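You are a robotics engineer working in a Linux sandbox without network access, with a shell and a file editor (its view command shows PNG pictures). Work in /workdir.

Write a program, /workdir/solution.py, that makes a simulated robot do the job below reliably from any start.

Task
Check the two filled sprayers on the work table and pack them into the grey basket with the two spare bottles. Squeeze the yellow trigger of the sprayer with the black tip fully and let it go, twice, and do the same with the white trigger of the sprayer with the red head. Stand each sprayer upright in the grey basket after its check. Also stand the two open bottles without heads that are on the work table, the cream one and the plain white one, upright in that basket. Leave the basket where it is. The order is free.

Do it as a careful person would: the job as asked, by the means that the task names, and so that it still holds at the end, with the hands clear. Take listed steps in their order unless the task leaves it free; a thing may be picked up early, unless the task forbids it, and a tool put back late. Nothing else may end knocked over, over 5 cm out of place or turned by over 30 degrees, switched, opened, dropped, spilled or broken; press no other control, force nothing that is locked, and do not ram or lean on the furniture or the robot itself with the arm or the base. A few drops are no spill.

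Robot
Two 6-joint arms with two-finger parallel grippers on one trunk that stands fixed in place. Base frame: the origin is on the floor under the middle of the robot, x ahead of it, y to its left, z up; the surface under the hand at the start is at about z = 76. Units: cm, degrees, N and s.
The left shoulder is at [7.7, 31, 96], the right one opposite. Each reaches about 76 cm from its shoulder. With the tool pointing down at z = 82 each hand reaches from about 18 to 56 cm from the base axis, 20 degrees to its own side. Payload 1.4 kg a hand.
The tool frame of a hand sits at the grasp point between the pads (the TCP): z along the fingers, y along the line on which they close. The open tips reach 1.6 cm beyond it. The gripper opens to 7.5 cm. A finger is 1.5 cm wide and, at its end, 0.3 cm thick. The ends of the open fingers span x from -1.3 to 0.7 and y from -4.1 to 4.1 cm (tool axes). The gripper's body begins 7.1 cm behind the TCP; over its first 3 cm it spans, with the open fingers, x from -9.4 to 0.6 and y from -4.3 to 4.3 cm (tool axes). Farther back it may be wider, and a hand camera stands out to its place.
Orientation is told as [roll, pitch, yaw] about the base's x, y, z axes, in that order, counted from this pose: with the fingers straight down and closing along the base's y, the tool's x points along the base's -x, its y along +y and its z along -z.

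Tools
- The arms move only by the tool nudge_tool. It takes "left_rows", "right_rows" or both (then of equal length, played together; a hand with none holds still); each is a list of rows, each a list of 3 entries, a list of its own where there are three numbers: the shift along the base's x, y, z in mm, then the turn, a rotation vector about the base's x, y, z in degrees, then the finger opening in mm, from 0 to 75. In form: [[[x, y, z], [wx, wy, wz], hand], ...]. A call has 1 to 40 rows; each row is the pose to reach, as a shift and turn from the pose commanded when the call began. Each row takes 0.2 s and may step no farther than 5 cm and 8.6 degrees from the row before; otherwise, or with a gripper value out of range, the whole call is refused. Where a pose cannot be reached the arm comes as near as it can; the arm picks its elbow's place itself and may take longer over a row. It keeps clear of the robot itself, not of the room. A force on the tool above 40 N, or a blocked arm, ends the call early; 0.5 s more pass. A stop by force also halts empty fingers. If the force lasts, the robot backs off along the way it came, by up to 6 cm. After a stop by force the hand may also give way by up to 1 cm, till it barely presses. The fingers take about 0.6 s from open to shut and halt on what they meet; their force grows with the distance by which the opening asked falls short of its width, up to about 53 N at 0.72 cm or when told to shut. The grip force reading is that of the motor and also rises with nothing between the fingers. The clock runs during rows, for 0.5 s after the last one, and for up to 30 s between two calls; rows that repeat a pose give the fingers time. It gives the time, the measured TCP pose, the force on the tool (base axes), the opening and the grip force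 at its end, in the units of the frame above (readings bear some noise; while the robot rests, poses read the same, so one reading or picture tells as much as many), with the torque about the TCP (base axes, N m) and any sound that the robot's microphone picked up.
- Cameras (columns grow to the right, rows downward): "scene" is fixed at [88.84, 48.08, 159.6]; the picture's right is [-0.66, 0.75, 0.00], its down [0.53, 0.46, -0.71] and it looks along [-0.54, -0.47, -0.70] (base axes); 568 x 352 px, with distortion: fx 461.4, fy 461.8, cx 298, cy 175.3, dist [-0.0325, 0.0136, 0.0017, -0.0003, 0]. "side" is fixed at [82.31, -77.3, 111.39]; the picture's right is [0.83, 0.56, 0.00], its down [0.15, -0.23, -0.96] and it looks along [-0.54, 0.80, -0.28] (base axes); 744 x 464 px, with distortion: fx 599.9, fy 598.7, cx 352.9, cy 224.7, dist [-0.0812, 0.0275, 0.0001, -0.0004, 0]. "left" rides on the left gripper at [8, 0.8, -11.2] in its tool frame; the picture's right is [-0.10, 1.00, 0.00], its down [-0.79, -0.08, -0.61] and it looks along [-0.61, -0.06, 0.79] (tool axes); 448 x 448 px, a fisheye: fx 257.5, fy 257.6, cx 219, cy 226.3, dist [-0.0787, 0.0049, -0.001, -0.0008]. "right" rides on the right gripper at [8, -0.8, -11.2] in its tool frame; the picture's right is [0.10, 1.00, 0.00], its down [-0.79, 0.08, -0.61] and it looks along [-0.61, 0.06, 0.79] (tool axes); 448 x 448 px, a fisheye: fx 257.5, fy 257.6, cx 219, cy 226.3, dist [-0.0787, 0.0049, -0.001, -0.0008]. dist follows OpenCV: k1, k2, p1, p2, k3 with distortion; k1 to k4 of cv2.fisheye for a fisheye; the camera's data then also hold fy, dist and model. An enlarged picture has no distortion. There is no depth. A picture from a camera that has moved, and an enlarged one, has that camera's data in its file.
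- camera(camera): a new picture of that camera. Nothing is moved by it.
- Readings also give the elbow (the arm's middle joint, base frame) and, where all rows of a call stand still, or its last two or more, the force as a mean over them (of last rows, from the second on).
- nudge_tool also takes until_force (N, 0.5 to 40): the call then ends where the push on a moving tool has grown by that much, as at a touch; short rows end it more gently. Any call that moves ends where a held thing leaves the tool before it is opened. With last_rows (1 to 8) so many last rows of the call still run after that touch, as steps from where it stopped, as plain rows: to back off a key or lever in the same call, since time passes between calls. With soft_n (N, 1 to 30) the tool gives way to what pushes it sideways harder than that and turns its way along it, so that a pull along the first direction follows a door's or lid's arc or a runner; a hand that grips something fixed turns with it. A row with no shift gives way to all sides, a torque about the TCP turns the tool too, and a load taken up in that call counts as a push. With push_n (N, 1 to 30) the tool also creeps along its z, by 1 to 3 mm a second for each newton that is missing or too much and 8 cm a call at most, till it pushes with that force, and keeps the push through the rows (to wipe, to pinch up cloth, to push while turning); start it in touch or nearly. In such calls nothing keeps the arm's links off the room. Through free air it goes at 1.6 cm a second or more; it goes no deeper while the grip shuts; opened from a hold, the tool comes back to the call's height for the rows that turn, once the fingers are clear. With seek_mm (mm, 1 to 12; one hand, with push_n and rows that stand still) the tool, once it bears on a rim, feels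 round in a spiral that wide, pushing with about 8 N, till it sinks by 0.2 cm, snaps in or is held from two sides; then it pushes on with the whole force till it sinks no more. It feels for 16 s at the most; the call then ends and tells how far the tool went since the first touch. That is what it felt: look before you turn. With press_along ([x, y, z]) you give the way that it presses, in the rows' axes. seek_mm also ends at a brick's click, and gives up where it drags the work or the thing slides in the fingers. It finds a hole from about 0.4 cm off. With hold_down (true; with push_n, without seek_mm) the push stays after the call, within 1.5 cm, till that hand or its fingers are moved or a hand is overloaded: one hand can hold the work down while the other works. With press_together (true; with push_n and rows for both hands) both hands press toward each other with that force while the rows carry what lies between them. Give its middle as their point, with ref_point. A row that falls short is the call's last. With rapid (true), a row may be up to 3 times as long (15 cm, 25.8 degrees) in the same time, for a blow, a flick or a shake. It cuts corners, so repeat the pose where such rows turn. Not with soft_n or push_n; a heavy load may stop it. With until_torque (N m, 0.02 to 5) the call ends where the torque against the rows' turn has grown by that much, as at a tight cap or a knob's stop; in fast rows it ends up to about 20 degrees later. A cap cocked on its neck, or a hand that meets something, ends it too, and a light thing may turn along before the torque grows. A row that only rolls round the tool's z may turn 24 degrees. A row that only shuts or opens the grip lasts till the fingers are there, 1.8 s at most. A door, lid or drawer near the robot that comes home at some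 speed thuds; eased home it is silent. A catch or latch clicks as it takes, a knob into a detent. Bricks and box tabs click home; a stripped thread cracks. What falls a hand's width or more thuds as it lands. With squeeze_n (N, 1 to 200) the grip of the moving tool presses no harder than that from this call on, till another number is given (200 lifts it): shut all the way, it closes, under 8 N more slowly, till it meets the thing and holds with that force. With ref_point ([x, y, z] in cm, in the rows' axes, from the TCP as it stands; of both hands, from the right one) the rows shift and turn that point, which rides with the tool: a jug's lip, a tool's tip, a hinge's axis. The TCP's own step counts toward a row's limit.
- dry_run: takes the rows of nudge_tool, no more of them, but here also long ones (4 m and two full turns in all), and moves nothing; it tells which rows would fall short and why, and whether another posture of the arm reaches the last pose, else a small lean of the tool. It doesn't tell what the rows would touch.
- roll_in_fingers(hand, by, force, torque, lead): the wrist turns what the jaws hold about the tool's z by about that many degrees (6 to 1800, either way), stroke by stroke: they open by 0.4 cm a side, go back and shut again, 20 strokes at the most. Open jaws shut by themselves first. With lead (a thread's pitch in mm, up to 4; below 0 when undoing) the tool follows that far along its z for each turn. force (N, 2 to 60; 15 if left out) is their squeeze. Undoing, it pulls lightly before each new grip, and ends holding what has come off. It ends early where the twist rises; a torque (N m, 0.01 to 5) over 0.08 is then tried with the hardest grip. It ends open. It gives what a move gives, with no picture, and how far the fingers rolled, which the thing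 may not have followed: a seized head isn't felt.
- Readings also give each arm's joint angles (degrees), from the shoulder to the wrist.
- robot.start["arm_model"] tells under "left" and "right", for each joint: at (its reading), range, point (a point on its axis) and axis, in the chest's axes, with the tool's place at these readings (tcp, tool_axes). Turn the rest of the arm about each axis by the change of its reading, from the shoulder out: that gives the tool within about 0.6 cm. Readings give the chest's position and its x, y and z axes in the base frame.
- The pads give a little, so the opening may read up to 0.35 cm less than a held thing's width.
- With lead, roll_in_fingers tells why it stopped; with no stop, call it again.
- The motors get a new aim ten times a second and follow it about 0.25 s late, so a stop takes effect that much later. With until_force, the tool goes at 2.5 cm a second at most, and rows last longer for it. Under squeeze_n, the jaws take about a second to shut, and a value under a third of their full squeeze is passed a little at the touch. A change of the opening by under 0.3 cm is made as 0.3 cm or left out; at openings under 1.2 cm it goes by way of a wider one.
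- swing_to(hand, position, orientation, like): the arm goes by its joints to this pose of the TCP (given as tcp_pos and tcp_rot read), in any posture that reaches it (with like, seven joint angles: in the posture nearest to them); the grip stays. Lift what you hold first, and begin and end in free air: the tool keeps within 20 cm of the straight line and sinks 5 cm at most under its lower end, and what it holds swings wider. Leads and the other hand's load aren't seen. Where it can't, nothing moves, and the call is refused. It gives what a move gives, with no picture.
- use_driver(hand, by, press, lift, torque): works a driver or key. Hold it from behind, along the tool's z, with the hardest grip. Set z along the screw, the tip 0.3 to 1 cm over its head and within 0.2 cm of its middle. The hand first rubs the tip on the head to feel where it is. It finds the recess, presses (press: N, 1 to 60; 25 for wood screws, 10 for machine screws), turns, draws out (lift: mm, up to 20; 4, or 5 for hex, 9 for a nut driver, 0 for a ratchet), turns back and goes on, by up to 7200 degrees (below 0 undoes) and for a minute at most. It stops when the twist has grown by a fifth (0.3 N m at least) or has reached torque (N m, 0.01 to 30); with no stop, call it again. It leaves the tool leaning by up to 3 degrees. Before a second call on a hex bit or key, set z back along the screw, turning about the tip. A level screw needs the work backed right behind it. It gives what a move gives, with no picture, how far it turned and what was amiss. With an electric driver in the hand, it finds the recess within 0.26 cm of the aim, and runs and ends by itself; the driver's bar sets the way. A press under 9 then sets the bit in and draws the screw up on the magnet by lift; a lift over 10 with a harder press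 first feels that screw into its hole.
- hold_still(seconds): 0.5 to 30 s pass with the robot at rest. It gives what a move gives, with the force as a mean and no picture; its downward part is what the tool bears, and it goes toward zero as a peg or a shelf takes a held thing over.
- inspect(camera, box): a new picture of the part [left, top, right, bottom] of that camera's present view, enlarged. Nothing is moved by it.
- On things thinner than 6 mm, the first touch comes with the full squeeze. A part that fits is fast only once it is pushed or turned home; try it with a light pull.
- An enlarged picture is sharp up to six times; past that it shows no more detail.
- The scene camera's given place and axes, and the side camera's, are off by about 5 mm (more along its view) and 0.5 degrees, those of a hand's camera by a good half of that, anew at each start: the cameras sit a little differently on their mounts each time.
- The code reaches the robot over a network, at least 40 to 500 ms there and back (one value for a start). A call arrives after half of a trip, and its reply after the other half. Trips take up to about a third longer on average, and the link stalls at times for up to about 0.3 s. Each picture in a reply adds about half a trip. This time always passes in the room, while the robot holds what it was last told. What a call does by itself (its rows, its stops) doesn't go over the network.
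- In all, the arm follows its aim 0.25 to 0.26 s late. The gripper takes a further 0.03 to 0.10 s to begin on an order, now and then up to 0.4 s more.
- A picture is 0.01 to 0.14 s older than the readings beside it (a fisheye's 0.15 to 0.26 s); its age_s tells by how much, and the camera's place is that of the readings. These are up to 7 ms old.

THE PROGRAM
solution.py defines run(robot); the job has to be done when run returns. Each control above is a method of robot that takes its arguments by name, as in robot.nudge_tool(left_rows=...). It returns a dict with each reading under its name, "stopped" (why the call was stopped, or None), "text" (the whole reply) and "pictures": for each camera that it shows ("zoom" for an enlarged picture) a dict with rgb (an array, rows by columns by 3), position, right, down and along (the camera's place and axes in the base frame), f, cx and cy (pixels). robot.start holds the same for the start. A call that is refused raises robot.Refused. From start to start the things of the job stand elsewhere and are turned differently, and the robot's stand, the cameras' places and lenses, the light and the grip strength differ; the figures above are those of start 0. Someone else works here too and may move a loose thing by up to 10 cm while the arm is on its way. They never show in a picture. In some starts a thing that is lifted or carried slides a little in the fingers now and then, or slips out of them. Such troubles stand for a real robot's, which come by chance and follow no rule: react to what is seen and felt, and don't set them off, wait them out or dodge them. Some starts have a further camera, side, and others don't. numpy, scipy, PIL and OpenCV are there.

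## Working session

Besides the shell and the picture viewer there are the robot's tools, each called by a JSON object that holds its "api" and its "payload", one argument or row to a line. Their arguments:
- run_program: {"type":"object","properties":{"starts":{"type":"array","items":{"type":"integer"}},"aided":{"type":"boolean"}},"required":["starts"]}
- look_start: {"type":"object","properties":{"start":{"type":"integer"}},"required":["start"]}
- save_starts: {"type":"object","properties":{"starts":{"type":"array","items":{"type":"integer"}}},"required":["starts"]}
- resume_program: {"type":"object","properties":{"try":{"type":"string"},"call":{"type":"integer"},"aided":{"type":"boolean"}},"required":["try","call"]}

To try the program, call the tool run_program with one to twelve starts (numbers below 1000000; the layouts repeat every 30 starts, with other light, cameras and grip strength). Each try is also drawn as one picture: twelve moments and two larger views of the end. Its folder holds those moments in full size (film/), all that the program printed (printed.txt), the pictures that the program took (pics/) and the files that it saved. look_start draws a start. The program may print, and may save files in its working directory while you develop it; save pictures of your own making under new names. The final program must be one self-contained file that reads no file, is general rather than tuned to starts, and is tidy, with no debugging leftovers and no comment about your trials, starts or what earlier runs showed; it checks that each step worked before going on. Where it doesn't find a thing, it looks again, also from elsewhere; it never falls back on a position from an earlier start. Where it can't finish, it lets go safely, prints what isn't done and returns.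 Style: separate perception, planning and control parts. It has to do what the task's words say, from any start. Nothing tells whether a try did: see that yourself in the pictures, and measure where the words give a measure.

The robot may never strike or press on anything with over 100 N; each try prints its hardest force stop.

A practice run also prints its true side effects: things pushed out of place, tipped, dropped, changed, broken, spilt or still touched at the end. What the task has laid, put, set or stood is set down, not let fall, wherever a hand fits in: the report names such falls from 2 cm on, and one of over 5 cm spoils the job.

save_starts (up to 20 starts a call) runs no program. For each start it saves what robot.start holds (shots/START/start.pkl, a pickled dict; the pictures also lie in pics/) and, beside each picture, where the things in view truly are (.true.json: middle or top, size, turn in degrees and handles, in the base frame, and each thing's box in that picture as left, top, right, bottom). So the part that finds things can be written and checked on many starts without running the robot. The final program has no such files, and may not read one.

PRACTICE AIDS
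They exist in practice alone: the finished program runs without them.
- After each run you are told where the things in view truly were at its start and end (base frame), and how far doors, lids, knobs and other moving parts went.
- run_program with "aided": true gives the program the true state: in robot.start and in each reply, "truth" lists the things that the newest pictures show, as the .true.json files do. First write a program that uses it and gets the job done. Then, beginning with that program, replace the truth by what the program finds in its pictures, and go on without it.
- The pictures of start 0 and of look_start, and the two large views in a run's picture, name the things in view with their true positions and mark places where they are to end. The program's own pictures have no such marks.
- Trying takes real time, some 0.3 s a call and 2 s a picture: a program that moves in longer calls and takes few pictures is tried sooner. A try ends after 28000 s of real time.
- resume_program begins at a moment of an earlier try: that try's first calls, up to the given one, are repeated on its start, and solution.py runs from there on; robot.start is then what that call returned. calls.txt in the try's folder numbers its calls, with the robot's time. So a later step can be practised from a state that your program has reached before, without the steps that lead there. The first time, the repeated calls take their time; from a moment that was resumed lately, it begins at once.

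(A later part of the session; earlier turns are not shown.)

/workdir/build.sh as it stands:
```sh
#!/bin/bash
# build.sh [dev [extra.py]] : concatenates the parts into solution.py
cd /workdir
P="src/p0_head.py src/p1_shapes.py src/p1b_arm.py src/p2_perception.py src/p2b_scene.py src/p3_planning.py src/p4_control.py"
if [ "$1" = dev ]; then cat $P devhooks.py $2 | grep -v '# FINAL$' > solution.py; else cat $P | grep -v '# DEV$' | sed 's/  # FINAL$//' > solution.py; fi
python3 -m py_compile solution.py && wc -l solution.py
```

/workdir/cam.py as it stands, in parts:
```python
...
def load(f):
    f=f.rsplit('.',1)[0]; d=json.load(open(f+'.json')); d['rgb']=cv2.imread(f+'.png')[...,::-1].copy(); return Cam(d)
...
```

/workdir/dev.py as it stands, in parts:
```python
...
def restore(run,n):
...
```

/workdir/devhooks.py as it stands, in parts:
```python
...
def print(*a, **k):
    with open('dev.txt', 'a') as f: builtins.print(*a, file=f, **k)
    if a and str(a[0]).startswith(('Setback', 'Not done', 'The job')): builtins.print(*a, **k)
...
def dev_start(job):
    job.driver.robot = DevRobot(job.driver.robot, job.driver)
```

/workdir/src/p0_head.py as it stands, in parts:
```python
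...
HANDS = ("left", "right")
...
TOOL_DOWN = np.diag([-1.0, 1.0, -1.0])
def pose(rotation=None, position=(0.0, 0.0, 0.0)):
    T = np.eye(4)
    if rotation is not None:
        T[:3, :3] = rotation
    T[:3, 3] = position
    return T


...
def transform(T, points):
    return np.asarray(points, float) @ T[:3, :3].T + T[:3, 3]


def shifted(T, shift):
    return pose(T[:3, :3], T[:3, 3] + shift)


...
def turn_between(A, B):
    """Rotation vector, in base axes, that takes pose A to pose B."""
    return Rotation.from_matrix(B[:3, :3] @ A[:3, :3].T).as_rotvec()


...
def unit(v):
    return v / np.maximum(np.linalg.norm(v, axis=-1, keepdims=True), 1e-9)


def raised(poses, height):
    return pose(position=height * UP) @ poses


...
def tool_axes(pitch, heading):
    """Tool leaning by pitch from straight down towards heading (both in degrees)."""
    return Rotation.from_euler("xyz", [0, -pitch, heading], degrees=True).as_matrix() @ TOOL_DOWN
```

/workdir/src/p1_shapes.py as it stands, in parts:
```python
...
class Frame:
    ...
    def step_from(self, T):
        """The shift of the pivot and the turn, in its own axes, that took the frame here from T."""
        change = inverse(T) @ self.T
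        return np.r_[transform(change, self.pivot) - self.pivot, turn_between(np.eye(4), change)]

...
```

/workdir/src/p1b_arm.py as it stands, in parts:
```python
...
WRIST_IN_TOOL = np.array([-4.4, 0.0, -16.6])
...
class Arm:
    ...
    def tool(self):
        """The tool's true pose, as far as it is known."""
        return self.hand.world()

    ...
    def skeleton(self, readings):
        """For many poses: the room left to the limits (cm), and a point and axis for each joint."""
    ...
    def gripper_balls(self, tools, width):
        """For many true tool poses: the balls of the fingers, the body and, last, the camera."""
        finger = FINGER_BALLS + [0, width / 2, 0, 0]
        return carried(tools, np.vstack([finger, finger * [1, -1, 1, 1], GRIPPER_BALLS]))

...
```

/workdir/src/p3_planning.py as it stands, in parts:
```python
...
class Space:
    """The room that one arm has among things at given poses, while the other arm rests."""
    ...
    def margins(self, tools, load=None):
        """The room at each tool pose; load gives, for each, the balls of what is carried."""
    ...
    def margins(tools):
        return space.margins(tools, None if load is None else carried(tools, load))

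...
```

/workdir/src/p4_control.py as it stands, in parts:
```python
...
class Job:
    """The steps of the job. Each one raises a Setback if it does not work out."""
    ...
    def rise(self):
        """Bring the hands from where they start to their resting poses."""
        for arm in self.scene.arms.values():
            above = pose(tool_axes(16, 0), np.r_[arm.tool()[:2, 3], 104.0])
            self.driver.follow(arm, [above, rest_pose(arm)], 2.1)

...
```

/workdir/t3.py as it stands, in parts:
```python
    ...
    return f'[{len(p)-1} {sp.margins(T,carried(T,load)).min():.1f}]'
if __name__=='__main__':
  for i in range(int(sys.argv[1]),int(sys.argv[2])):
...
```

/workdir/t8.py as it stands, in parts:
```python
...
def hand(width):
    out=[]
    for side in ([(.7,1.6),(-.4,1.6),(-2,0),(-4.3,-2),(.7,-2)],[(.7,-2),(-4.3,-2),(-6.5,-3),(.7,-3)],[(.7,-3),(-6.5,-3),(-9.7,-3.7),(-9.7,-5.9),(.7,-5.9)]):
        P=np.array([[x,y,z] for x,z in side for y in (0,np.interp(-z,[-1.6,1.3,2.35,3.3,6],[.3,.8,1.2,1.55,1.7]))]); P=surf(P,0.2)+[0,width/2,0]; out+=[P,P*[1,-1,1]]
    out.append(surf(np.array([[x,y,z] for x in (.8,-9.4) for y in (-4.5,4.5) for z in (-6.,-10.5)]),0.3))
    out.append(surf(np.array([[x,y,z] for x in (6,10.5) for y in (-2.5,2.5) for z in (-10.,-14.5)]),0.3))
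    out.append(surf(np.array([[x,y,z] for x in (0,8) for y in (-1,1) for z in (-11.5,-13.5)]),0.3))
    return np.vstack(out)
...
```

```bash
cd /workdir && grep -n "dry_run" *.py | head; grep -h -m3 "dry_run" runs/*/calls.txt | head -5 | cut -c1-300; grep -n "CHECK sprayer with the red" -A16 runs/034_start51002/dev.txt | cut -c1-200; cat > t25.py <<'E'
from dev import *
for run,n,name in (('runs/034_start51010',9,'left'),('runs/034_start51010',8,'left')):
    sc,L=restore(run,n); a=sc.arms[name]; room,pts,ax=a.skeleton(a.reading.T[None])
    print(a.reading.T[:3,3],a.reading.T[:3,2],room); print(pts[0]); print('cam',transform(a.reading.T,(8,.8,-12)))
    print(Space(sc,a,{}).margins(a.tool()[None]))
E
python3 t25.py; python3 - <<'E'
import pickle
s=pickle.load(open('/workdir/runs/034_start51010/start.pkl','rb'))
print({k:v for k,v in s.items() if k not in('pictures','truth','text')})
E
```

```text
e3.py:6:        r=robot.dry_run(left_rows=[[(10*(np.array(p)-p0)).tolist(),Rot.from_matrix(R@R0_.T).as_rotvec(degrees=True).tolist(),75]])
2 2.3 s dry_run
3 2.5 s dry_run
4 2.7 s dry_run
72 138.8 s dry_run
73 139.2 s dry_run
130:CHECK sprayer with the red head right 1.8
131- 0.60/1.8 0.73/1.6 0.81/1.8 0.96/1.6 0.80/1.7
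132- 0.64/2.1 0.73/2.3 0.82/1.8 0.96/1.6 0.83/2.2
133-   agree r 0.85 step [-0.1 -0.1 -0.1  0.3 -0.1 -0. ]
134-  look024 c122 y basket[0.6, -0.3, -0.0] red head[0.6, -0.2, 0.0] lack tip[0.7, -0.4, -0.0] n bottle[0.6, -0.4, -0.0]
135-   !! ["right hand out of reach, approached as far as the arm can: row 7 (row 7: the arm would meet the robot's body; short by 0.3 cm and 0.0 degrees)"]
136- 0.60/1.8 0.72/1.6 0.82/1.8 0.95/1.6 0.80/1.7
137- 0.61/2.1 0.72/2.4 0.81/1.8 0.95/1.6 0.80/1.7
138-   agree r 0.67 step [ 0.  -0.1  0.   0.5 -1.1 -0.1]
139-  look025 c127 y basket[0.6, -0.3, -0.0] red head[0.6, -0.2, 0.0] lack tip[0.6, -0.4, -0.0] n bottle[0.6, -0.4, -0.0]
140-   !! ["right hand out of reach, approached as far as the arm can: row 2 (row 2: the arm would meet the robot's body; short by 0.8 cm and 1.0 degrees)"]
141-   settle 2.29r 2.26r 0.21 0.24 0.24 0.24 0.23 sag [ 2.1  0.1 -1.1]
142- 0.00/0.0 0.00/0.0 0.00/0.0 0.00/0.0 0.00/0.0
143-   agree r 0.66 step [ 0.1  0.1 -0.  -0.3 -0.1 -0.1]
144-  look026 c135 y basket[0.6, -0.3, -0.0] red head[0.6, -0.2, 0.0] lack tip[0.6, -0.4, -0.0] n bottle[0.6, -0.4, -0.0]
145-   settle 1.87 0.25 0.06 sag [ 2.3  0.2 -1. ]
146- 0.00/0.0 0.00/0.0 0.00/0.0 0.00/0.0 0.00/0.0
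[30.23 23.45 91.19] [ 0.92  0.13 -0.36] [1.49]
[[  6.    30.    96.  ]
 [  7.54  28.72  96.  ]
 [ -5.96  39.94 115.72]
 [ 11.6   25.35 105.02]
 [ 16.53  21.25 101.31]
 [ 16.53  21.25 101.31]]
cam [16.13 22.7  88.14]
[1.82]
[30.23 23.45 91.2 ] [ 0.92  0.13 -0.36] [1.49]
[[  6.    30.    96.  ]
 [  7.54  28.72  96.  ]
 [ -5.98  39.94 115.71]
 [ 11.6   25.35 105.03]
 [ 16.53  21.26 101.32]
 [ 16.53  21.26 101.32]]
cam [16.13 22.7  88.15]
[1.82]
{'stopped': None, 'time': 0.0, 'left_tcp_pos': [26.85, 5.17, 100.74], 'left_tcp_rot': [0.0, -0.3, -0.3], 'left_contact_force': [0.0, 0.5, 0.3], 'left_torque': [0.01, -0.01, -0.02], 'left_grip_width': 7.51, 'left_finger_force': 0.1, 'left_joint angles': [44.6, 18.5, 0.0, 76.7, 84.6, 90.2, 44.3], 'left_elbow': [13.39, 22.71, 120.99], 'right_tcp_pos': [34.18, -19.4, 96.5], 'right_tcp_rot': [0.2, 0.6, 0.0], 'right_contact_force': [-0.6, -0.7, -0.3], 'right_torque': [0.0, 0.0, -0.02], 'right_grip_width': 7.51, 'right_finger_force': 0.0, 'right_joint angles': [17.8, 15.9, 0.0, 89.9, 74.7, 89.6, 17.9], 'right_elbow': [14.8, -27.2, 121.39], 'chest position': [-0.01, 0.01, 96.02], 'chest axes': [[1.0, -0.0002, 0.0], [0.0002, 1.0, 0.0], [0.0, 0.0, 1.0]], 'arm_model': {'left': {'at': [44.6, 18.49, 0.0, 76.73, 84.55, 90.16, 44.28], 'range': [[-148.0, 173.0], [-88.0, 118.0], [0.0, 0.0], [2.0, 175.0], [-88.0, 88.0], [2.0, 178.0], [-118.0, 118.0]], 'point': [[6.0, 30.0, -4.09], [7.42, 28.59, 0.0], [7.42, 28.59, 0.0], [13.39, 22.71, 25.04], [31.15, 5.2, 28.78], [33.98, 2.41, 21.4], [31.19, 5.18, 17.85]], 'axis': [[0.0, 0.0, -1.0], [0.7021, 0.7121, 0.0], [0.0, 0.0, 0.0], [0.7021, 0.7121, 0.0], [0.7021, 0.7121, 0.0], [0.7121, -0.7021, 0.0039], [-0.0047, 0.0007, 1.0]], 'slides': [False, False, False, False, False, False, False], 'tcp': [26.85, 5.19, 4.73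], 'tool_axes': [[-1.0, 0.0055, -0.0048], [0.0055, 1.0, -0.0007], [0.0047, -0.0007, -1.0]]}, 'right': {'at': [17.84, 15.9, 0.0, 89.9, 74.67, 89.64, 17.86], 'range': [[-148.0, 173.0], [-88.0, 118.0], [0.0, 0.0], [2.0, 175.0], [-88.0, 88.0], [2.0, 178.0], [-118.0, 118.0]], 'point': [[6.0, -30.0, -4.09], [7.9, -29.38, 0.0], [7.9, -29.38, 0.0], [14.79, -27.17, 25.39], [38.78, -19.45, 24.49], [42.49, -18.26, 17.06], [38.69, -19.45, 13.56]], 'axis': [[0.0, 0.0, 1.0], [-0.3064, 0.9519, 0.0], [0.0, 0.0, 0.0], [-0.3064, 0.9519, 0.0], [-0.3064, 0.9519, 0.0], [-0.9519, -0.3064, 0.0081], [-0.0097, 0.0035, -0.9999]], 'slides': [False, False, False, False, False, False, False], 'tcp': [34.17, -19.41, 0.51], 'tool_axes': [[-1.0, 0.0003, 0.0097], [0.0003, 1.0, 0.0034], [-0.0097, 0.0035, -0.9999]]}}}
```

```bash
cd /workdir && cat e3.py e22.py | head -70; ls runs | head -20; grep -h -m6 "meet\|short" runs/003*/printed.txt runs/004*/printed.txt | cut -c1-400
```

```text
def run(robot):
    x=X(robot); h='left'
    x.joint(h,[33,27,104],rpy2R([0,-40,0]))
    def dry(p,R):
        p0,R0_=x.cmd[h]
        r=robot.dry_run(left_rows=[[(10*(np.array(p)-p0)).tolist(),Rot.from_matrix(R@R0_.T).as_rotvec(degrees=True).tolist(),75]])
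        return r
    r=dry([30.7,28.5,90.5],rpy2R([0,-60,0])); print(r)
    r=dry([35.7,28.5,90.5],rpy2R([0,-60,0])); print(r)
    for pitch in(50,55,60,65,70):
      for y in(23.5,28.5,33.5):
        s=''
        for xx in(27,28,29,30,31,32,33):
            r=dry([xx,y,90.5],rpy2R([0,-pitch,0])); t=r['text']
            s+=' B' if 'body' in t else ' J' if 'joint' in t and 'end' in t else ' ?' if 'short' in t and 'by' in t else ' .'
        print(pitch,y,s)


# practice only: the hand pushes one bottle over right after the first survey
import zlib
class Stop(Exception): pass
def push_over(self):
    rng = np.random.default_rng(zlib.crc32(self.driver.robot.start["pictures"]["scene"]["rgb"].tobytes()))
    sc, d = self.scene, self.driver
    kind = rng.random() < SHARE
    opts = [(b, a, arm) for b in sc.bottles if b.has_head == kind for a in range(0, 360, 15) for arm in sc.arms.values()]
    for i in rng.permutation(len(opts)):
        b, a, arm = opts[i]
        space = Space(sc, arm, sc.layout(), b)
        u = np.array([np.cos(np.radians(a)), np.sin(np.radians(a)), 0]); foot = b.position()
        pts = np.array([foot + u * k + 4.5 * UP for k in range(4, 27, 3)])
        if min(t.distance(pts, T).min() for t, T in space.layout.items()) < 5 or pts[2, 0] < 34 or pts[2, 1] < -39 or pts[-1, 1] > 49: continue
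        R = tool_axes(35, arm.bearing(foot))
        tools = np.array([pose(R, foot + u * k + UP * (17.5 if kind else 13.5)) for k in (-10, -3, 4, 12)])
        if space.margins(tools).min() > 0.5 and Space(sc, arm, sc.layout()).margins(tools[:1])[0] > 0: break
    else:
        raise Stop()
    builtins.print("TIP", b.name, arm.name, a)
    d.travel(arm, tools[0]); d.grip(arm, 0.0)
    try: d.follow(arm, tools[3:], 0.9)
    except Setback as e: builtins.print(e)
    d.follow(arm, [raised(arm.tool(), 8)], 1.5)
_shift = Job.shift
def shift(self, move):
    lying = not upright(move.start)
    _shift(self, move)
    if lying and STOP: raise Stop()
Job.shift = shift
def no_pack(self, move): raise Stop()
def run(robot):
    job = Job(robot)
    if STOP: Job.pack = Job.check = no_pack
    try:
        job.rise(); job.survey(); push_over(job)
        job.rise = lambda: None
        job.work()
    except Stop: return
    builtins.print(job.undone())
SHARE = 1.0
STOP = False
003_start3
004_start33
005_start13
005_start6
006_start6
007_start1
008_start1
009_start1
009_start12
009_start27
009_start8
010_start1
011_start1
012_start1
012_start6
013_start12
013_start25
013_start28
013_start6
014_start0
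left hand out of reach, approached as far as the arm can: row 3 (row 3: joint 4 at its end (1 is at the shoulder); short by 2.3 cm and 0.0 degrees)
```

```bash
cd /workdir && cat > e24.py <<'E'


# practice only: map where the arm would meet the robot's body, with dry runs
def run(robot):
    job = Job(robot); dev_start(job); job.rise()
    rng = np.random.default_rng(1); out = []
    for name in HANDS:
        arm = job.scene.arms[name]; now = arm.reading.T; n = 0
        while n < (1100 if name == "left" else 400):
            pitch = rng.uniform(5, 85) if rng.random() < 0.5 else rng.uniform(55, 80)
            b = np.radians(rng.uniform(-85, 60) * arm.side); u = np.array([np.cos(b), np.sin(b), 0])
            R = tool_axes(pitch, np.degrees(b) + rng.uniform(-80, 80))
            wrist = arm.base + u * rng.uniform(6, 20)
            p = wrist - R @ WRIST_IN_TOOL; p[2] = rng.uniform(86, 96) if rng.random() < 0.7 else rng.uniform(96, 110)
            T = pose(R, p); far = shifted(T, u * 16)
            room, pts, _ = arm.skeleton(np.array([T, far]))
            if room.min() < 0.3: continue
            if np.linalg.norm(pts[0, 3] - pts[0, 1]) > 15 and rng.random() < 0.7: continue
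            rows = [[(10 * (A - now)[:3, 3]).tolist(), np.degrees(turn_between(now, A)).tolist(), 75] for A in (raised(far, 6), far, T)]
            try: r = robot.dry_run(**{name + "_rows": rows})
            except robot.Refused as e: builtins.print(e); continue
            out.append((name, T, far, r["text"])); n += 1
            if n < 4: builtins.print(r["text"][:600])
    pickle.dump(out, open("dry.pkl", "wb"))
E
./build.sh dev e24.py
```

```text
2096 solution.py
```

{"api": "run_program", "payload": {
  "starts": [51010],
  "aided": true
}}

```text
start 51010: the program ran to its end; ended at 491 s after 1504 calls; force stops 0; side effects: none; picture: runs/035_start51010/film.png
truly, at the start (base frame, cm): black-tipped spray head trigger middle [32.0, 25.4, 92.4], turned to -0.0 degrees (shut 0.0, open 20.0); spray bottle middle [32.0, 22.0, 83.7], turned -90.0 degrees; grey basket top [43.7, -4.3, 76.3], turned 159.0 degrees; red spray head trigger middle [32.0, -35.5, 92.4], turned to -0.0 degrees (shut 0.0, open 20.0); spray bottle middle [32.0, -32.0, 83.7], turned 90.0 degrees; spray bottle middle [48.3, -43.1, 83.7], turned 177.0 degrees; spray bottle middle [60.9, 22.6, 83.7], turned -76.0 degrees; red spray head middle [32.0, -32.4, 86.8], turned 90.0 degrees; red spray head nozzle middle [32.0, -36.9, 96.3], turned to 90.0 degrees (shut 0.0, open 90.0); black-tipped spray head middle [32.0, 22.4, 86.8], turned -90.0 degrees; black-tipped spray head nozzle middle [32.0, 26.9, 96.3], turned to 90.0 degrees (shut 0.0, open 90.0); basket middle [43.7, -4.3, 81.3], turned 159.0 degrees
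truly, at the end (base frame, cm): black-tipped spray head trigger middle [32.0, 25.4, 92.4], turned to -0.0 degrees (shut 0.0, open 20.0); spray bottle middle [32.0, 22.0, 83.7], turned -90.0 degrees; grey basket top [43.7, -4.3, 76.3], turned 159.0 degrees; red spray head trigger middle [32.0, -35.5, 92.4], turned to -0.0 degrees (shut 0.0, open 20.0); spray bottle middle [32.0, -32.0, 83.7], turned 90.0 degrees; spray bottle middle [48.3, -43.1, 83.7], turned 177.0 degrees; spray bottle middle [60.9, 22.6, 83.7], turned -76.0 degrees; black-tipped spray head nozzle middle [32.0, 26.9, 96.3], turned to 90.0 degrees (shut 0.0, open 90.0); red spray head nozzle middle [32.0, -36.9, 96.3], turned to 90.0 degrees (shut 0.0, open 90.0); red spray head middle [32.0, -32.4, 86.8], turned 90.0 degrees; black-tipped spray head middle [32.0, 22.4, 86.8], turned -90.0 degrees; basket middle [43.7, -4.3, 81.3], turned 159.0 degrees
truly, parts that move: black-tipped spray head trigger turns from 0 (shut) to 20 (open) degrees: -0 at the start, -0 to -0 on the way, -0 at the end; red spray head trigger turns from 0 (shut) to 20 (open) degrees: -0 at the start, -0 to -0 on the way, -0 at the end; red spray head nozzle turns from 0 (shut) to 90 (open) degrees: 90 at the start, 90 to 90 on the way, 90 at the end; black-tipped spray head nozzle turns from 0 (shut) to 90 (open) degrees: 90 at the start, 90 to 90 on the way, 90 at the end
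every row is in reach
every row is in reach
every row is in reach
every row is in reach
right hand would fall short: row 3 (row 3: the arm would meet the robot's body; short by 3.7 cm and 0.0 degrees; no clear posture reaches the last pose from here; it does with the tool turned by [-17.0, 16.0, -19.0] degrees about the base axes)
right hand would fall short: row 3 (row 3: the arm would meet the robot's body; short by 2.7 cm and 0.0 degrees; no clear posture reaches the last pose from here; it does with the tool turned by [-3.0, 10.0, -11.0] degrees about the base axes)
```

```bash
cd /workdir && cat > t26.py <<'E'
from dev import *
import re,collections
D=pickle.load(open('runs/035_start51010/dry.pkl','rb'))
sc,L=restore('runs/034_start51010',1)
for a in sc.arms.values(): a.sightings=[];a.offsets=a.offsets*0;a.hand.T=np.eye(4)
C=collections.Counter(); S=[]
for name,T,far,t in D:
    k=re.sub(r'[-\d.]+','',t.split(';')[0]); C[k]+=1
    if t.startswith('every'): S.append((name,T,0,0.0))
    else:
        m=re.search(r"short: row 3 \(row 3: the arm would meet the robot's body; short by ([\d.]+) cm and ([\d.]+) deg",t)
        if m: d=float(m[1]); S.append((name,shifted(T,unit((far-T)[:3,3])*d),1,d))
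if __name__=='__main__':
  for k,v in C.most_common(): print(v,k)
  for hit in (0,1):
    M=np.array([Space(sc,sc.arms[n],{}).margins(raised(T,-0.5)[None])[0] for n,T,h,d in S if h==hit])
    print(hit,len(M),np.percentile(M,[0,5,25,50,75,95,100]))
  rows=[]
  for n,T,h,d in S:
    if h:
        a=sc.arms[n]; room,p,ax=a.skeleton(T[None]); p=p[0]; m=Space(sc,a,{}).margins(raised(T,-0.5)[None])[0]
        cam=transform(T,(8,0.8*a.side,-12))
        rows.append([m,d,np.linalg.norm(p[3]-p[1]),np.linalg.norm(p[4]-p[1]),np.linalg.norm((cam-a.base)[:2]),cam[2],cam[0],cam[1]*a.side,np.degrees(np.arccos(-T[2,2])),np.degrees(np.arcsin(T[:3,2]@ax[0,1]))*a.side,room[0]])
  rows=np.array(rows); print('margin d knuckle wrist cam_r cam_z cam_x cam_y pitch j5 room'); print(rows[np.argsort(-rows[:,0])][:50].round(1))
E
python3 t26.py
```

```text
1097 every row is in reach
286 left hand would fall short: row  (row : the arm would meet the robot's body
76 right hand would fall short: row  (row : the arm would meet the robot's body
18 left hand would fall short: row ,  (row : the arm would meet the robot's body
12 right hand would fall short: row ,  (row : the arm would meet the robot's body
4 right hand would fall short: row , ,  (row : the arm would meet the robot's body
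3 left hand would fall short: row  (row : joint  at its end ( is at the shoulder)
3 left hand would fall short: row , ,  (row : the arm would meet the robot's body
1 right hand would fall short: row ,  (row : joint  at its end ( is at the shoulder)
0 1097 [-6.38 -3.18 -0.86  1.3   3.24  5.    5.  ]
1 362 [-7.26 -5.39 -3.26 -1.69 -0.04  3.72  5.  ]
margin d knuckle wrist cam_r cam_z cam_x cam_y pitch j5 room
[[  5.    8.6  28.6  30.9  28.3 101.2  11.4   2.3  75.7 -58.9   9.7]
 [  5.    7.9  26.8  27.4  20.6 103.   10.9  10.   66.8 -38.8  13.7]
 [  4.7   1.1  14.6  14.2  14.2  86.6  18.7  23.6  54.6  49.8   4.7]
 [  4.5   8.9  14.5  16.5  16.7  85.5  18.5  18.9  60.4  51.8   4.6]
 [  4.4   6.   15.4  18.7  18.8  86.1  18.1  15.6  61.8  46.    5.3]
 [  4.3   9.9  17.8  21.   20.7  85.8  18.1  13.1  58.3  43.8   7.1]
 [  4.2  10.1  20.3  24.9  26.   86.3  18.    6.9  70.3  55.7   9.2]
 [  4.2  12.9  25.2  29.   27.6  86.9  18.3   5.2  53.7  33.9  13.2]
 [  4.1  13.1  20.7  23.5  24.2  87.2  17.8   8.9  67.9  59.8   9.4]
 [  4.1   4.   15.8  17.9  20.4  83.9  24.5  21.4  65.8 -61.3   5.6]
 [  4.   10.2  22.6  27.6  29.9  83.5  26.    7.7  66.5 -51.6  11. ]
 [  4.    9.8  20.4  22.6  23.1  85.4  18.3  10.5  61.3  55.    9.2]
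 [  3.9   8.   13.7  13.8  13.   87.2  17.8  24.5  52.5  43.4   3.9]
 [  3.9   9.6  14.5  14.1  16.1  86.1  18.3  40.4  58.6 -55.1   4.6]
 [  3.9   7.6  15.7  18.4  19.5  86.9  17.9  14.6  74.   66.9   5.5]
 [  3.8  15.8  27.2  29.   29.3  87.6  17.5   3.   62.3  57.5  10.2]
 [  3.8  10.9  20.7  25.7  25.8  87.   18.    7.2  63.7  32.5   9.4]
 [  3.7   7.5  21.   25.4  25.4  85.2  18.3   7.8  60.7  42.3   9.7]
 [  3.7  11.   18.   23.   22.2  86.6  18.1  11.3  59.3   8.3   7.3]
 [  3.7   6.   13.3  15.4  15.6  87.4  18.   20.   66.4  53.7   3.7]
 [  3.5  14.5  23.3  29.6  31.7  85.8  18.4   0.8  74.9  45.1  11.6]
 [  3.5   7.4  13.1  13.2  13.7  87.7  17.1  21.9  73.9  69.3   3.5]
 [  3.4   5.9  14.   17.9  19.2  85.4  18.4  15.3  71.6  60.1   4.2]
 [  3.4   3.9  13.   16.3  14.2  87.   18.2  37.4  52.3  -9.7   3.4]
 [  3.4   3.2  13.1  19.2  21.7  86.4  18.   12.   74.   12.4   3.5]
 [  3.3   1.6  13.8  18.   18.2  86.4  16.9  44.5  59.8 -25.4   4. ]
 [  3.2   4.1  12.8  15.3  15.1  87.1  18.2  21.1  62.8  44.9   3.2]
 [  3.2   3.2  12.8  16.6  18.4  85.2  18.4  43.7  64.5 -46.2   3.2]
 [  3.2  13.3  26.2  24.4  15.2  96.3  17.7  20.4  12.   -3.2  14.1]
 [  3.2  14.9  23.4  25.9  21.6  90.   18.4  12.3  41.6 -10.6  11.7]
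 [  3.1   1.9  12.6  16.7  16.7  86.6  18.2  41.5  60.1 -21.5   3.1]
 [  3.1   5.2  14.1  20.5  23.4  85.1  18.1  10.   73.2  -9.8   4.3]
 [  3.    6.3  12.5  16.   14.5  87.5  17.8  21.6  56.5  -3.8   3. ]
 [  3.    3.5  12.4  16.2  14.7  86.6  18.5  37.7  56.6  12.8   3. ]
 [  2.9   3.4  12.3  13.6  13.6  85.6  18.5  24.7  58.8  49.7   2.9]
 [  2.9   7.5  12.3  12.7  14.9  86.3  18.2  38.5  68.9 -63.4   2.9]
 [  2.8   2.5  13.5  18.2  20.   85.9  18.1  14.1  79.1  68.8   3.8]
 [  2.6   2.   12.   15.3  14.   87.4  18.   22.9  58.1  14.2   2.6]
 [  2.4   0.4  11.7  13.6  12.8  86.7  18.7  28.3  57.7  39.2   2.4]
 [  2.4   1.   11.7  16.9  18.5  84.5  17.2  44.7  65.2 -31.7   2.4]
 [  2.3   6.9  14.7  19.1  18.5  86.9  17.9  44.2  61.   23.6   4.7]
 [  2.3   1.1  11.5  13.4  14.   85.9  18.4  23.5  66.9  56.8   2.3]
 [  2.3   6.1  11.5  12.2  12.3  86.5  18.   32.4  62.3  52.2   2.3]
 [  2.3   4.   11.5  15.8  16.2  87.   17.9  41.   66.6  28.9   2.3]
 [  2.3   0.7  11.5  15.3  14.7  87.2  17.8  38.8  60.3  -8.1   2.3]
 [  2.3   6.1  11.5  12.9  12.7  86.6  18.6  29.5  61.1  47.3   2.3]
 [  2.1   3.8  11.3  14.2  12.5  86.5  18.5  28.8  54.9  23.9   2.1]
 [  2.1   3.5  11.3  14.2  13.7  86.2  18.4  24.   60.1  37.3   2.1]
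 [  2.    1.8  15.7  15.9  17.7  86.   16.3  44.4  56.2 -51.9   5.5]
 [  2.   14.4  21.5  26.9  27.9  87.8  16.1   4.   70.1  41.1  10.1]]
```

```bash
cd /workdir && cat > t27.py <<'E'
from t26 import *
def plot(ax,P,lim,size=520):
    im=np.full((size,size,3),255,np.uint8)
    for g in range(int(lim[0]),int(lim[1])+1):
        if g%5==0: u=int((g-lim[0])/(lim[1]-lim[0])*size); cv2.line(im,(u,0),(u,size),(220,220,220)); cv2.putText(im,str(g),(u,size-4),0,.4,(0,0,0))
    for g in range(int(lim[2]),int(lim[3])+1):
        if g%5==0: v=size-int((g-lim[2])/(lim[3]-lim[2])*size); cv2.line(im,(0,v),(size,v),(220,220,220)); cv2.putText(im,str(g),(0,v),0,.4,(0,0,0))
    for (x,y),h in P:
        cv2.circle(im,(int((x-lim[0])/(lim[1]-lim[0])*size),size-int((y-lim[2])/(lim[3]-lim[2])*size)),2,(0,0,255) if h else (0,170,0),-1)
    cv2.putText(im,ax,(30,15),0,.5,(0,0,0)); return im
cam=[(transform(T,(8,0.8*sc.arms[n].side,-12))*[1,sc.arms[n].side,1],h) for n,T,h,d in S]
ims=[plot('cam x,z |y-30|>11',[((c[0],c[2]),h) for c,h in cam if abs(c[1]-30)>11],(0,35,78,113)),
 plot('cam r,z',[((np.hypot(c[0]-6,c[1]-30),c[2]),h) for c,h in cam],(0,35,78,113)),
 plot('cam x,y z<90',[((c[0],c[1]),h) for c,h in cam if c[2]<90],(-5,45,0,50))]
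p=cv2.imread('runs/034_start51010/pics/000_side.png') if glob.glob('runs/034_start51010/pics/000_side.png') else cv2.imread('start0/pics/000_side.png')
cv2.imwrite('v/a.png',np.hstack(ims)); cv2.imwrite('v/b.png',cv2.resize(p,None,fx=1.6,fy=1.6))
E
python3 t27.py
```

```text
(no output)
```

View /workdir/v/a.png

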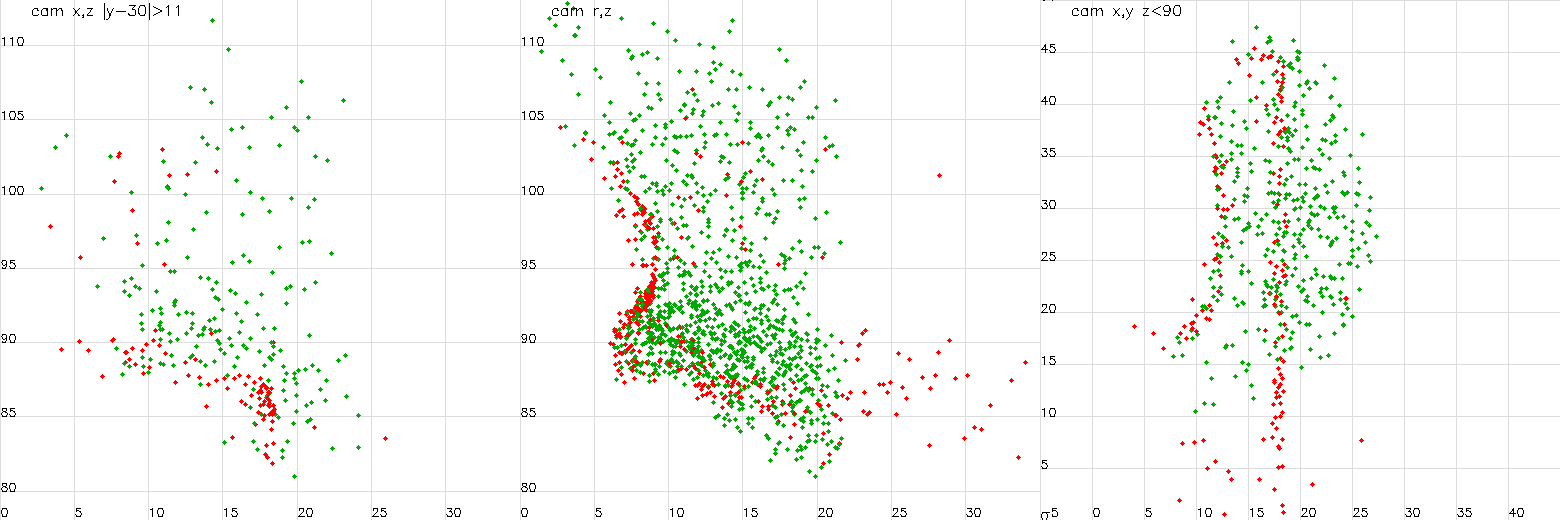

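View /workdir/v/b.png

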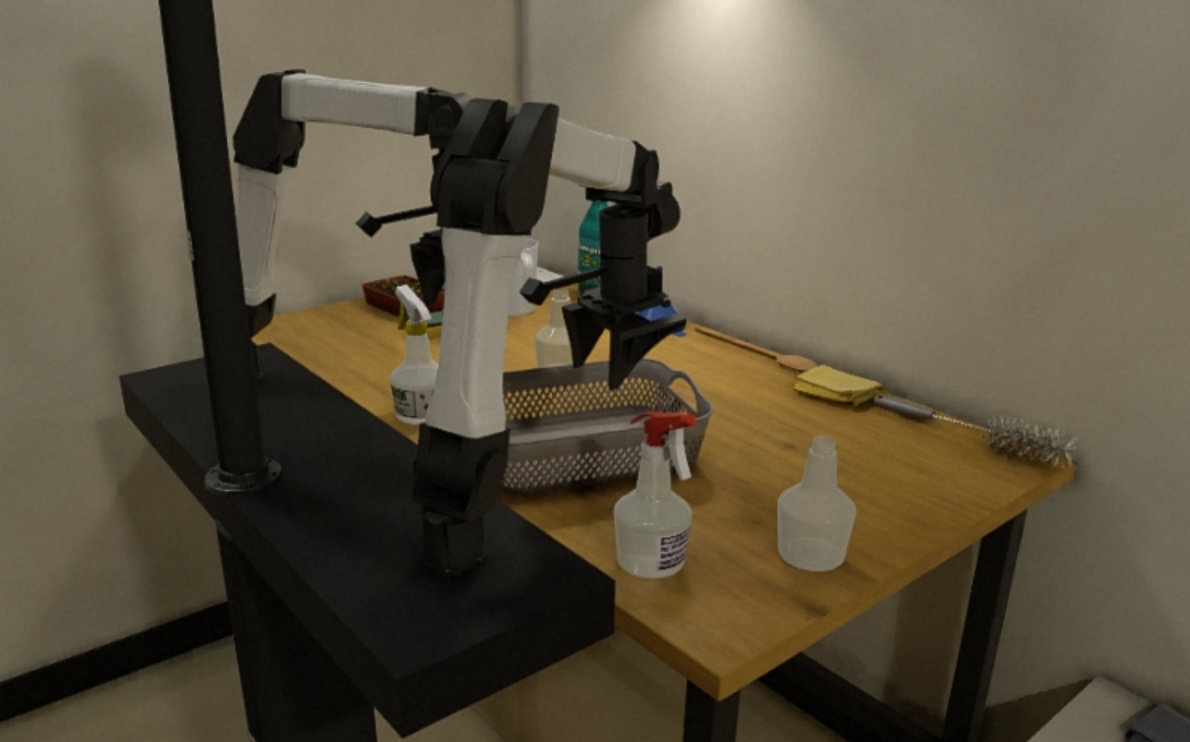

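```bash
cd /workdir && cat > t28.py <<'E'
from t26 import *
H=np.array([h for n,T,h,d in S]); B=np.array([sc.arms[n].gripper_balls(T[None],7.5)[0]*[1,sc.arms[n].side,1,1] for n,T,h,d in S])
x,y,z,r=np.moveaxis(B,-1,0)
post=(np.hypot(np.hypot(x-6,y-30),np.maximum(z-98,0))-7-r).min(1)
def plate(x0,z0,y0):
    q=np.stack([x-x0,z-z0,np.abs(y)-y0],-1)
    return (np.linalg.norm(np.maximum(q,0),axis=-1)+np.minimum(q.max(-1),0)-r)
res=[]
for x0 in np.arange(14,17,.25):
  for z0 in np.arange(84,87,.25):
    for y0 in (41,42,43,44):
        p=plate(x0,z0,y0).min(1); m=post>0.3
        res.append((np.minimum(p[m&(H==1)]**2,1).sum()+np.minimum(np.minimum(p[m&(H==0)],0)**2,1).sum(),x0,z0,y0))
res.sort(); print(res[:5]); _,x0,z0,y0=res[0]
P=plate(x0,z0,y0); p=P.min(1); m=(post>0.3)
print('hit',np.percentile(p[m&(H==1)],[0,5,25,50,75,90,95,100]),'free',np.percentile(p[m&(H==0)],[0,1,2,5]))
print(collections.Counter(P.argmin(1)[m&(H==1)]))
for i in np.flatnonzero((H==1)&(np.minimum(p,post)>0.6)):
    n,T,h,d=S[i]; a=sc.arms[n]; room,pt,ax=a.skeleton(T[None])
    print(n,round(p[i],1),round(post[i],1),d,'tcp',T[:3,3].round(1),'cam',B[i,-1,:3].round(1),'wrist',pt[0,4].round(1),'elbow',pt[0,2].round(1),round(np.degrees(np.arccos(-T[2,2]))),round(np.degrees(np.arcsin(T[:3,2]@ax[0,1]))*a.side),room.round(1))
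E
python3 t28.py
```

```text
[(np.float64(84.42350480799419), np.float64(16.0), np.float64(84.75), 42), (np.float64(84.44939203263519), np.float64(16.0), np.float64(85.0), 42), (np.float64(85.00266283040796), np.float64(15.75), np.float64(85.0), 42), (np.float64(85.74993891646614), np.float64(16.0), np.float64(85.0), 41), (np.float64(86.28831343795227), np.float64(15.75), np.float64(85.0), 43)]
hit [-2.01 -1.23 -0.3   0.34  1.05  2.37  3.03 15.18] free [-1.74 -0.36  0.    0.54]
Counter({np.int64(21): 134, np.int64(5): 17, np.int64(0): 9})
left 1.0 2.8 3.6 tcp [21.9 22.8 86.7] cam [ 8.5 17.2 88.3] wrist [ 13.2  19.2 101. ] elbow [ -0.3  39.6 118.7] 48 47 [5.4]
left 0.6 13.2 14.8 tcp [20.  -4.2 86.7] cam [13.4  8.4 90.3] wrist [ 16.5   2.4 102.2] elbow [  7.5  26.2 122.3] 41 5 [13.6]
left 2.4 2.4 3.9 tcp [18.7  9.4 91.8] cam [ 7.  18.1 89.8] wrist [  8.4  17.  103.3] elbow [  2.8  46.8 114.2] 63 37 [3.2]
left 0.8 3.2 1.3 tcp [28.8 45.9 89.2] cam [18.9 35.3 86.6] wrist [ 19.8  36.2 100.2] elbow [ -4.7  25.1 118.5] 65 20 [1.2]
left 1.2 8.1 1.3 tcp [ 6.7 56.2 87.1] cam [16.4 45.8 83.1] wrist [16.4 45.8 96.8] elbow [  5.1  28.7 122.2] 70 66 [4.7]
left 3.0 10.8 9.9 tcp [ 2.  -3.4 95.8] cam [ 9.9  7.7 90.4] wrist [ 10.7   8.9 104. ] elbow [  4.7  35.7 121.2] 76 -46 [6.1]
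left 1.7 3.2 5.0 tcp [20.3 16.2 89.6] cam [ 5.6 17.2 89. ] wrist [  8.8  17.  102.4] elbow [  3.2  43.2 117.4] 57 54 [5.4]
left 0.7 8.2 5.4 tcp [11.1 55.3 87.2] cam [19.1 43.2 84.8] wrist [18.3 44.4 98.4] elbow [  3.9  27.5 121.9] 64 60 [5.7]
left 4.7 0.9 5.8 tcp [18.9 25.7 91.1] cam [ 13.   16.8 101.2] wrist [ 19.5  26.6 108.2] elbow [ -5.2  32.8 118.6] 11 10 [7.5]
left 2.5 0.8 6.9 tcp [17.  37.8 89. ] cam [20.7 28.6 99.8] wrist [ 16.2  40.  106. ] elbow [ -1.6  22.5 119.2] 7 6 [9.2]
left 1.8 1.2 2.6 tcp [13.3  5.7 91.1] cam [ 9.2 19.7 89.1] wrist [  9.7  17.9 102.7] elbow [  0.7  47.3 113.1] 62 -1 [1.9]
left 0.7 1.2 1.0 tcp [22.3 32.2 86.2] cam [12.6 21.3 88.1] wrist [ 16.2  25.3 100.7] elbow [ -7.4  36.1 116.4] 47 45 [3.9]
left 2.6 1.6 6.3 tcp [16.3  7.7 92.5] cam [ 7.1 18.8 89.9] wrist [  7.9  17.8 103.6] elbow [  3.   48.7 112.1] 65 27 [2.5]
left 1.8 2.3 2.7 tcp [21.6 11.1 88.2] cam [ 8.9 18.5 89.1] wrist [ 12.8  16.2 102. ] elbow [  0.4  41.4 117.9] 51 26 [4.1]
left 2.0 10.9 14.3 tcp [ 2.1 -3.3 93.5] cam [10.1  8.3 89.3] wrist [ 10.2   8.4 103. ] elbow [  5.1  34.7 121.5] 71 -43 [6.4]
left 0.9 5.1 1.1 tcp [27.7 34.8 86.2] cam [19.1 22.9 86.2] wrist [21.3 25.9 99.4] elbow [ -1.9  32.1 120.3] 55 50 [4.7]
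left 1.4 1.9 6.9 tcp [18.  43.4 86.9] cam [17.1 32.8 97. ] wrist [ 18.1  44.5 104. ] elbow [  2.4  25.7 121.3] 11 7 [10.4]
left 1.9 1.1 7.6 tcp [19.2  8.8 88.1] cam [ 9.8 20.  89.4] wrist [ 12.9  16.3 102.2] elbow [  0.1  41.7 117.7] 50 10 [3.8]
left 2.4 1.1 5.7 tcp [21.3 12.  86.8] cam [ 9.2 19.8 89.7] wrist [ 14.4  16.4 101.9] elbow [ -0.   39.7 118.7] 43 17 [4.8]
left 1.8 2.6 7.0 tcp [17.5 13.5 88.8] cam [ 3.6 18.  89.2] wrist [  7.4  16.8 102.3] elbow [  4.5  44.1 116.9] 53 47 [4.9]
left 2.3 15.9 10.5 tcp [ 0.2 -6.9 96. ] cam [ 9.8  2.1 89.6] wrist [ 11.6   3.7 103.1] elbow [  6.2  28.8 122.4] 81 -58 [9.]
left 0.9 11.5 5.4 tcp [16.8  7.4 87.3] cam [ 4.8  8.9 95.6] wrist [ 15.3   7.6 104.4] elbow [  6.   29.9 122.3] 20 17 [14.]
left 0.9 3.7 0.4 tcp [29.  38.5 87. ] cam [19.1 27.6 86.3] wrist [21.1 29.8 99.6] elbow [ -5.   30.1 119. ] 58 39 [2.4]
left 2.3 2.3 3.2 tcp [19.6 16.9 89.5] cam [ 5.  18.2 89.7] wrist [  8.8  17.8 102.8] elbow [  2.7  44.3 116.5] 54 50 [5.4]
left 0.7 3.8 3.3 tcp [22.6 12.5 88.3] cam [ 8.6 16.9 88.1] wrist [ 11.9  15.8 101.3] elbow [  1.3  41.2 118.3] 56 39 [3.9]
left 0.9 23.5 14.7 tcp [-0.9 -8.9 88.7] cam [12.4 -2.6 88.2] wrist [  9.4  -4.  101.5] elbow [  6.9  20.8 121.4] 57 -52 [11.9]
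left 2.0 1.1 7.2 tcp [14.  18.5 88.4] cam [ 3.3 14.4 97.7] wrist [ 13.7  18.4 105.6] elbow [ -0.1  39.2 118.9] 16 15 [9.3]
left 15.2 10.8 7.9 tcp [  2.8  -1.6 105.6] cam [ 10.4  10.6 102.5] wrist [  9.9   9.9 116.2] elbow [  3.9  40.9 118.9] 67 -39 [13.7]
left 1.1 8.3 1.9 tcp [ 2.2 -4.  94.9] cam [ 8.   7.9 88.4] wrist [  9.1  10.2 101.9] elbow [  5.3  34.5 121.6] 81 -34 [3.4]
left 0.7 15.3 14.5 tcp [ 9.3 -9.1 86.9] cam [10.4  5.5 88.9] wrist [ 10.    0.  101.5] elbow [  6.7  25.  122.2] 47 -9 [12.5]
left 2.1 12.3 10.1 tcp [ 3.3 -5.2 91.5] cam [ 9.2  8.  89.4] wrist [  8.5   6.4 103. ] elbow [  5.7  32.8 122. ] 63 -27 [7.9]
left 13.4 18.0 8.6 tcp [  0.6  -6.  106. ] cam [ 11.    2.9 100.7] wrist [ 11.9   3.8 114.4] elbow [  5.   34.4 121.6] 76 -59 [9.7]
left 0.9 3.2 6.1 tcp [26.5 41.6 87.8] cam [19.2 28.9 86.2] wrist [20.3 30.8 99.7] elbow [ -6.3  29.3 118.2] 61 47 [2.3]
left 2.7 1.3 3.0 tcp [17.9 35.9 89.2] cam [ 8.1 41.2 98.8] wrist [ 18.1  35.8 106.4] elbow [ -5.3  24.6 118. ] 14 -11 [9.3]
left 3.2 0.7 8.0 tcp [15.2 39.6 89.6] cam [  6.9  44.4 100.8] wrist [ 17.7  38.2 106.6] elbow [ -2.7  23.8 119.2] 5 -5 [8.6]
left 0.7 2.9 2.5 tcp [23.7 26.  86.3] cam [11.1 18.6 88.1] wrist [ 15.7  21.3 100.7] elbow [ -3.1  38.2 118.2] 48 45 [4.7]
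left 1.6 1.8 4.0 tcp [14.7  5.5 89. ] cam [ 9. 19. 89.] wrist [ 10.4  15.7 102.2] elbow [  1.9  43.3 117. ] 55 5 [3.1]
left 2.6 0.9 5.0 tcp [12.9  6.1 93.2] cam [ 8.  19.6 90. ] wrist [  8.2  18.9 103.7] elbow [  2.   50.1 109.8] 67 8 [1.8]
left 1.3 0.8 1.4 tcp [17.6 37.  87.7] cam [ 8.4 44.3 96.5] wrist [ 16.8  37.5 104.9] elbow [ -3.8  23.2 118.4] 18 -17 [8.4]
left 1.5 14.3 7.6 tcp [ 0.9 -9.2 94.7] cam [ 7.8  2.5 88.8] wrist [  8.7   4.  102.4] elbow [  6.1  28.6 122.4] 78 -36 [8.]
left 1.0 8.7 6.9 tcp [21.8 58.1 88.1] cam [18.7 43.8 86.5] wrist [ 19.1  45.9 100. ] elbow [  3.9  27.4 121.9] 61 24 [4.7]
left 1.1 14.0 9.2 tcp [ 2.2 -3.  94.2] cam [12.7  5.5 88.4] wrist [ 14.1   6.6 102. ] elbow [  5.8  30.7 122.3] 78 -67 [7.1]
right 0.7 4.8 1.6 tcp [ 26.9 -53.2  90.7] cam [18.9 41.6 86.4] wrist [ 18.7 -41.4 100.1] elbow [  0.4 -25.  120.6] 71 13 [1.5]
right 1.5 3.4 7.6 tcp [ 22.8 -16.   90.2] cam [ 8.2 17.2 88.9] wrist [ 10.7 -17.  102.4] elbow [  1.2 -43.4 116.8] 60 52 [4.6]
right 3.0 1.3 3.3 tcp [ 18.7 -28.2  89.4] cam [13.8 37.5 99.7] wrist [ 19.3 -27.1 106.5] elbow [ -5.8 -32.6 118.4] 11 -8 [9.6]
right 1.9 2.8 3.0 tcp [ 23.2 -18.2  87.9] cam [ 8.6 17.9 89.3] wrist [ 13.5 -18.  102.1] elbow [ -1.  -41.2 117.6] 50 41 [4.9]
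right 2.9 0.6 2.5 tcp [ 17.8 -22.7  89.2] cam [ 5.1 18.6 95.5] wrist [ 13.7 -21.4 105.8] elbow [ -4.  -41.3 116.1] 29 27 [8.]
right 1.4 1.5 4.3 tcp [  8.1 -45.7  86.8] cam [16.9 34.3 89.8] wrist [ 13.  -39.3 101.9] elbow [ -2.5 -18.8 117. ] 43 41 [5.2]
right 1.4 7.5 6.6 tcp [ 12.9 -57.7  91.9] cam [17.9 44.8 86.9] wrist [ 18.3 -43.9 100.5] elbow [  1.5 -24.9 120.9] 75 59 [3.6]
right 2.4 2.5 3.8 tcp [18.5 -9.  89.6] cam [ 6.8 17.9 89.7] wrist [  9.8 -15.6 102.9] elbow [  2.3 -43.7 116.9] 54 30 [4.2]
right 0.6 5.1 3.5 tcp [ 28.9 -47.8  86.7] cam [18.9 37.  86.2] wrist [ 21.1 -39.4  99.5] elbow [  0.2 -26.4 120.9] 57 13 [3.]
```

```bash
cd /workdir && cat > t29.py <<'E'
from dev import *
run='runs/034_start51012'
for n in range(25,32):
    sc,L=restore(run,n); a=sc.arms['right']; r=a.reading.T
    print(n,r[:3,3],np.degrees(Rotation.from_matrix(r[:3,:3]@TOOL_DOWN).as_euler('xyz')),a.skeleton(r[None])[0],a.width,a.hand.step_from(np.eye(4))*[1,1,1,57,57,57])
ims=[cv2.imread(f'{run}/look{n:03d}.jpg') for n in (27,28,29)]
cv2.imwrite('v/a.png',np.hstack([i[:,:672] for i in ims])); cv2.imwrite('v/b.png',np.vstack([i[:,672:] for i in ims[1:]])[::1,::1])
E
python3 t29.py; sed -n 124,146p runs/034_start51012/calls.txt | cut -c1-220
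```

```text
25 [45.11 12.71 96.92] [  4.5 -66.6  64.2] [11.73] 7.46 [ 1.55 -1.21  0.06 -1.3   2.6  -0.27]
26 [40.92 23.67 97.62] [ -2.1 -73.2  90.6] [6.41] 7.46 [ 2.01 -1.41 -0.53 -1.2   2.79  0.29]
27 [40.66 28.58 95.91] [ -2.5 -73.5  89.7] [3.75] 7.46 [ 2.32 -1.72 -0.7  -1.31  3.37  0.24]
28 [40.48 28.64 98.76] [ -4.4 -74.4  91.8] [3.32] 1.8 [ 2.41 -1.69 -0.72 -1.35  3.41  0.23]
29 [ 41.08  27.86 100.39] [  9.1 -73.7  46.5] [5.2] 1.8 [ 2.21 -2.12  0.42 -0.5   4.03 -2.09]
30 [41.25 28.75 99.34] [  6.4 -76.4  48.9] [5.45] 1.8 [ 2.46 -2.13  0.45 -0.96  4.27 -2.39]
31 [ 39.08  25.13 103.02] [  8.8 -78.6  46.6] [8.86] 7.46 [ 2.47 -2.01  0.42 -0.97  4.25 -2.43]
124 166.9 s nudge_tool
125 167.0 s camera
126 170.1 s nudge_tool
127 172.3 s nudge_tool
128 174.1 s nudge_tool
129 175.9 s nudge_tool
130 177.3 s nudge_tool
131 178.8 s nudge_tool
132 180.4 s nudge_tool
133 182.0 s nudge_tool
134 183.4 s nudge_tool
135 183.5 s camera
136 183.6 s camera
137 183.7 s camera
138 190.3 s nudge_tool
139 191.5 s nudge_tool
140 193.3 s nudge_tool
141 197.3 s nudge_tool
142 197.4 s camera
143 197.5 s camera
144 197.7 s camera
145 199.4 s nudge_tool
146 201.4 s nudge_tool
```

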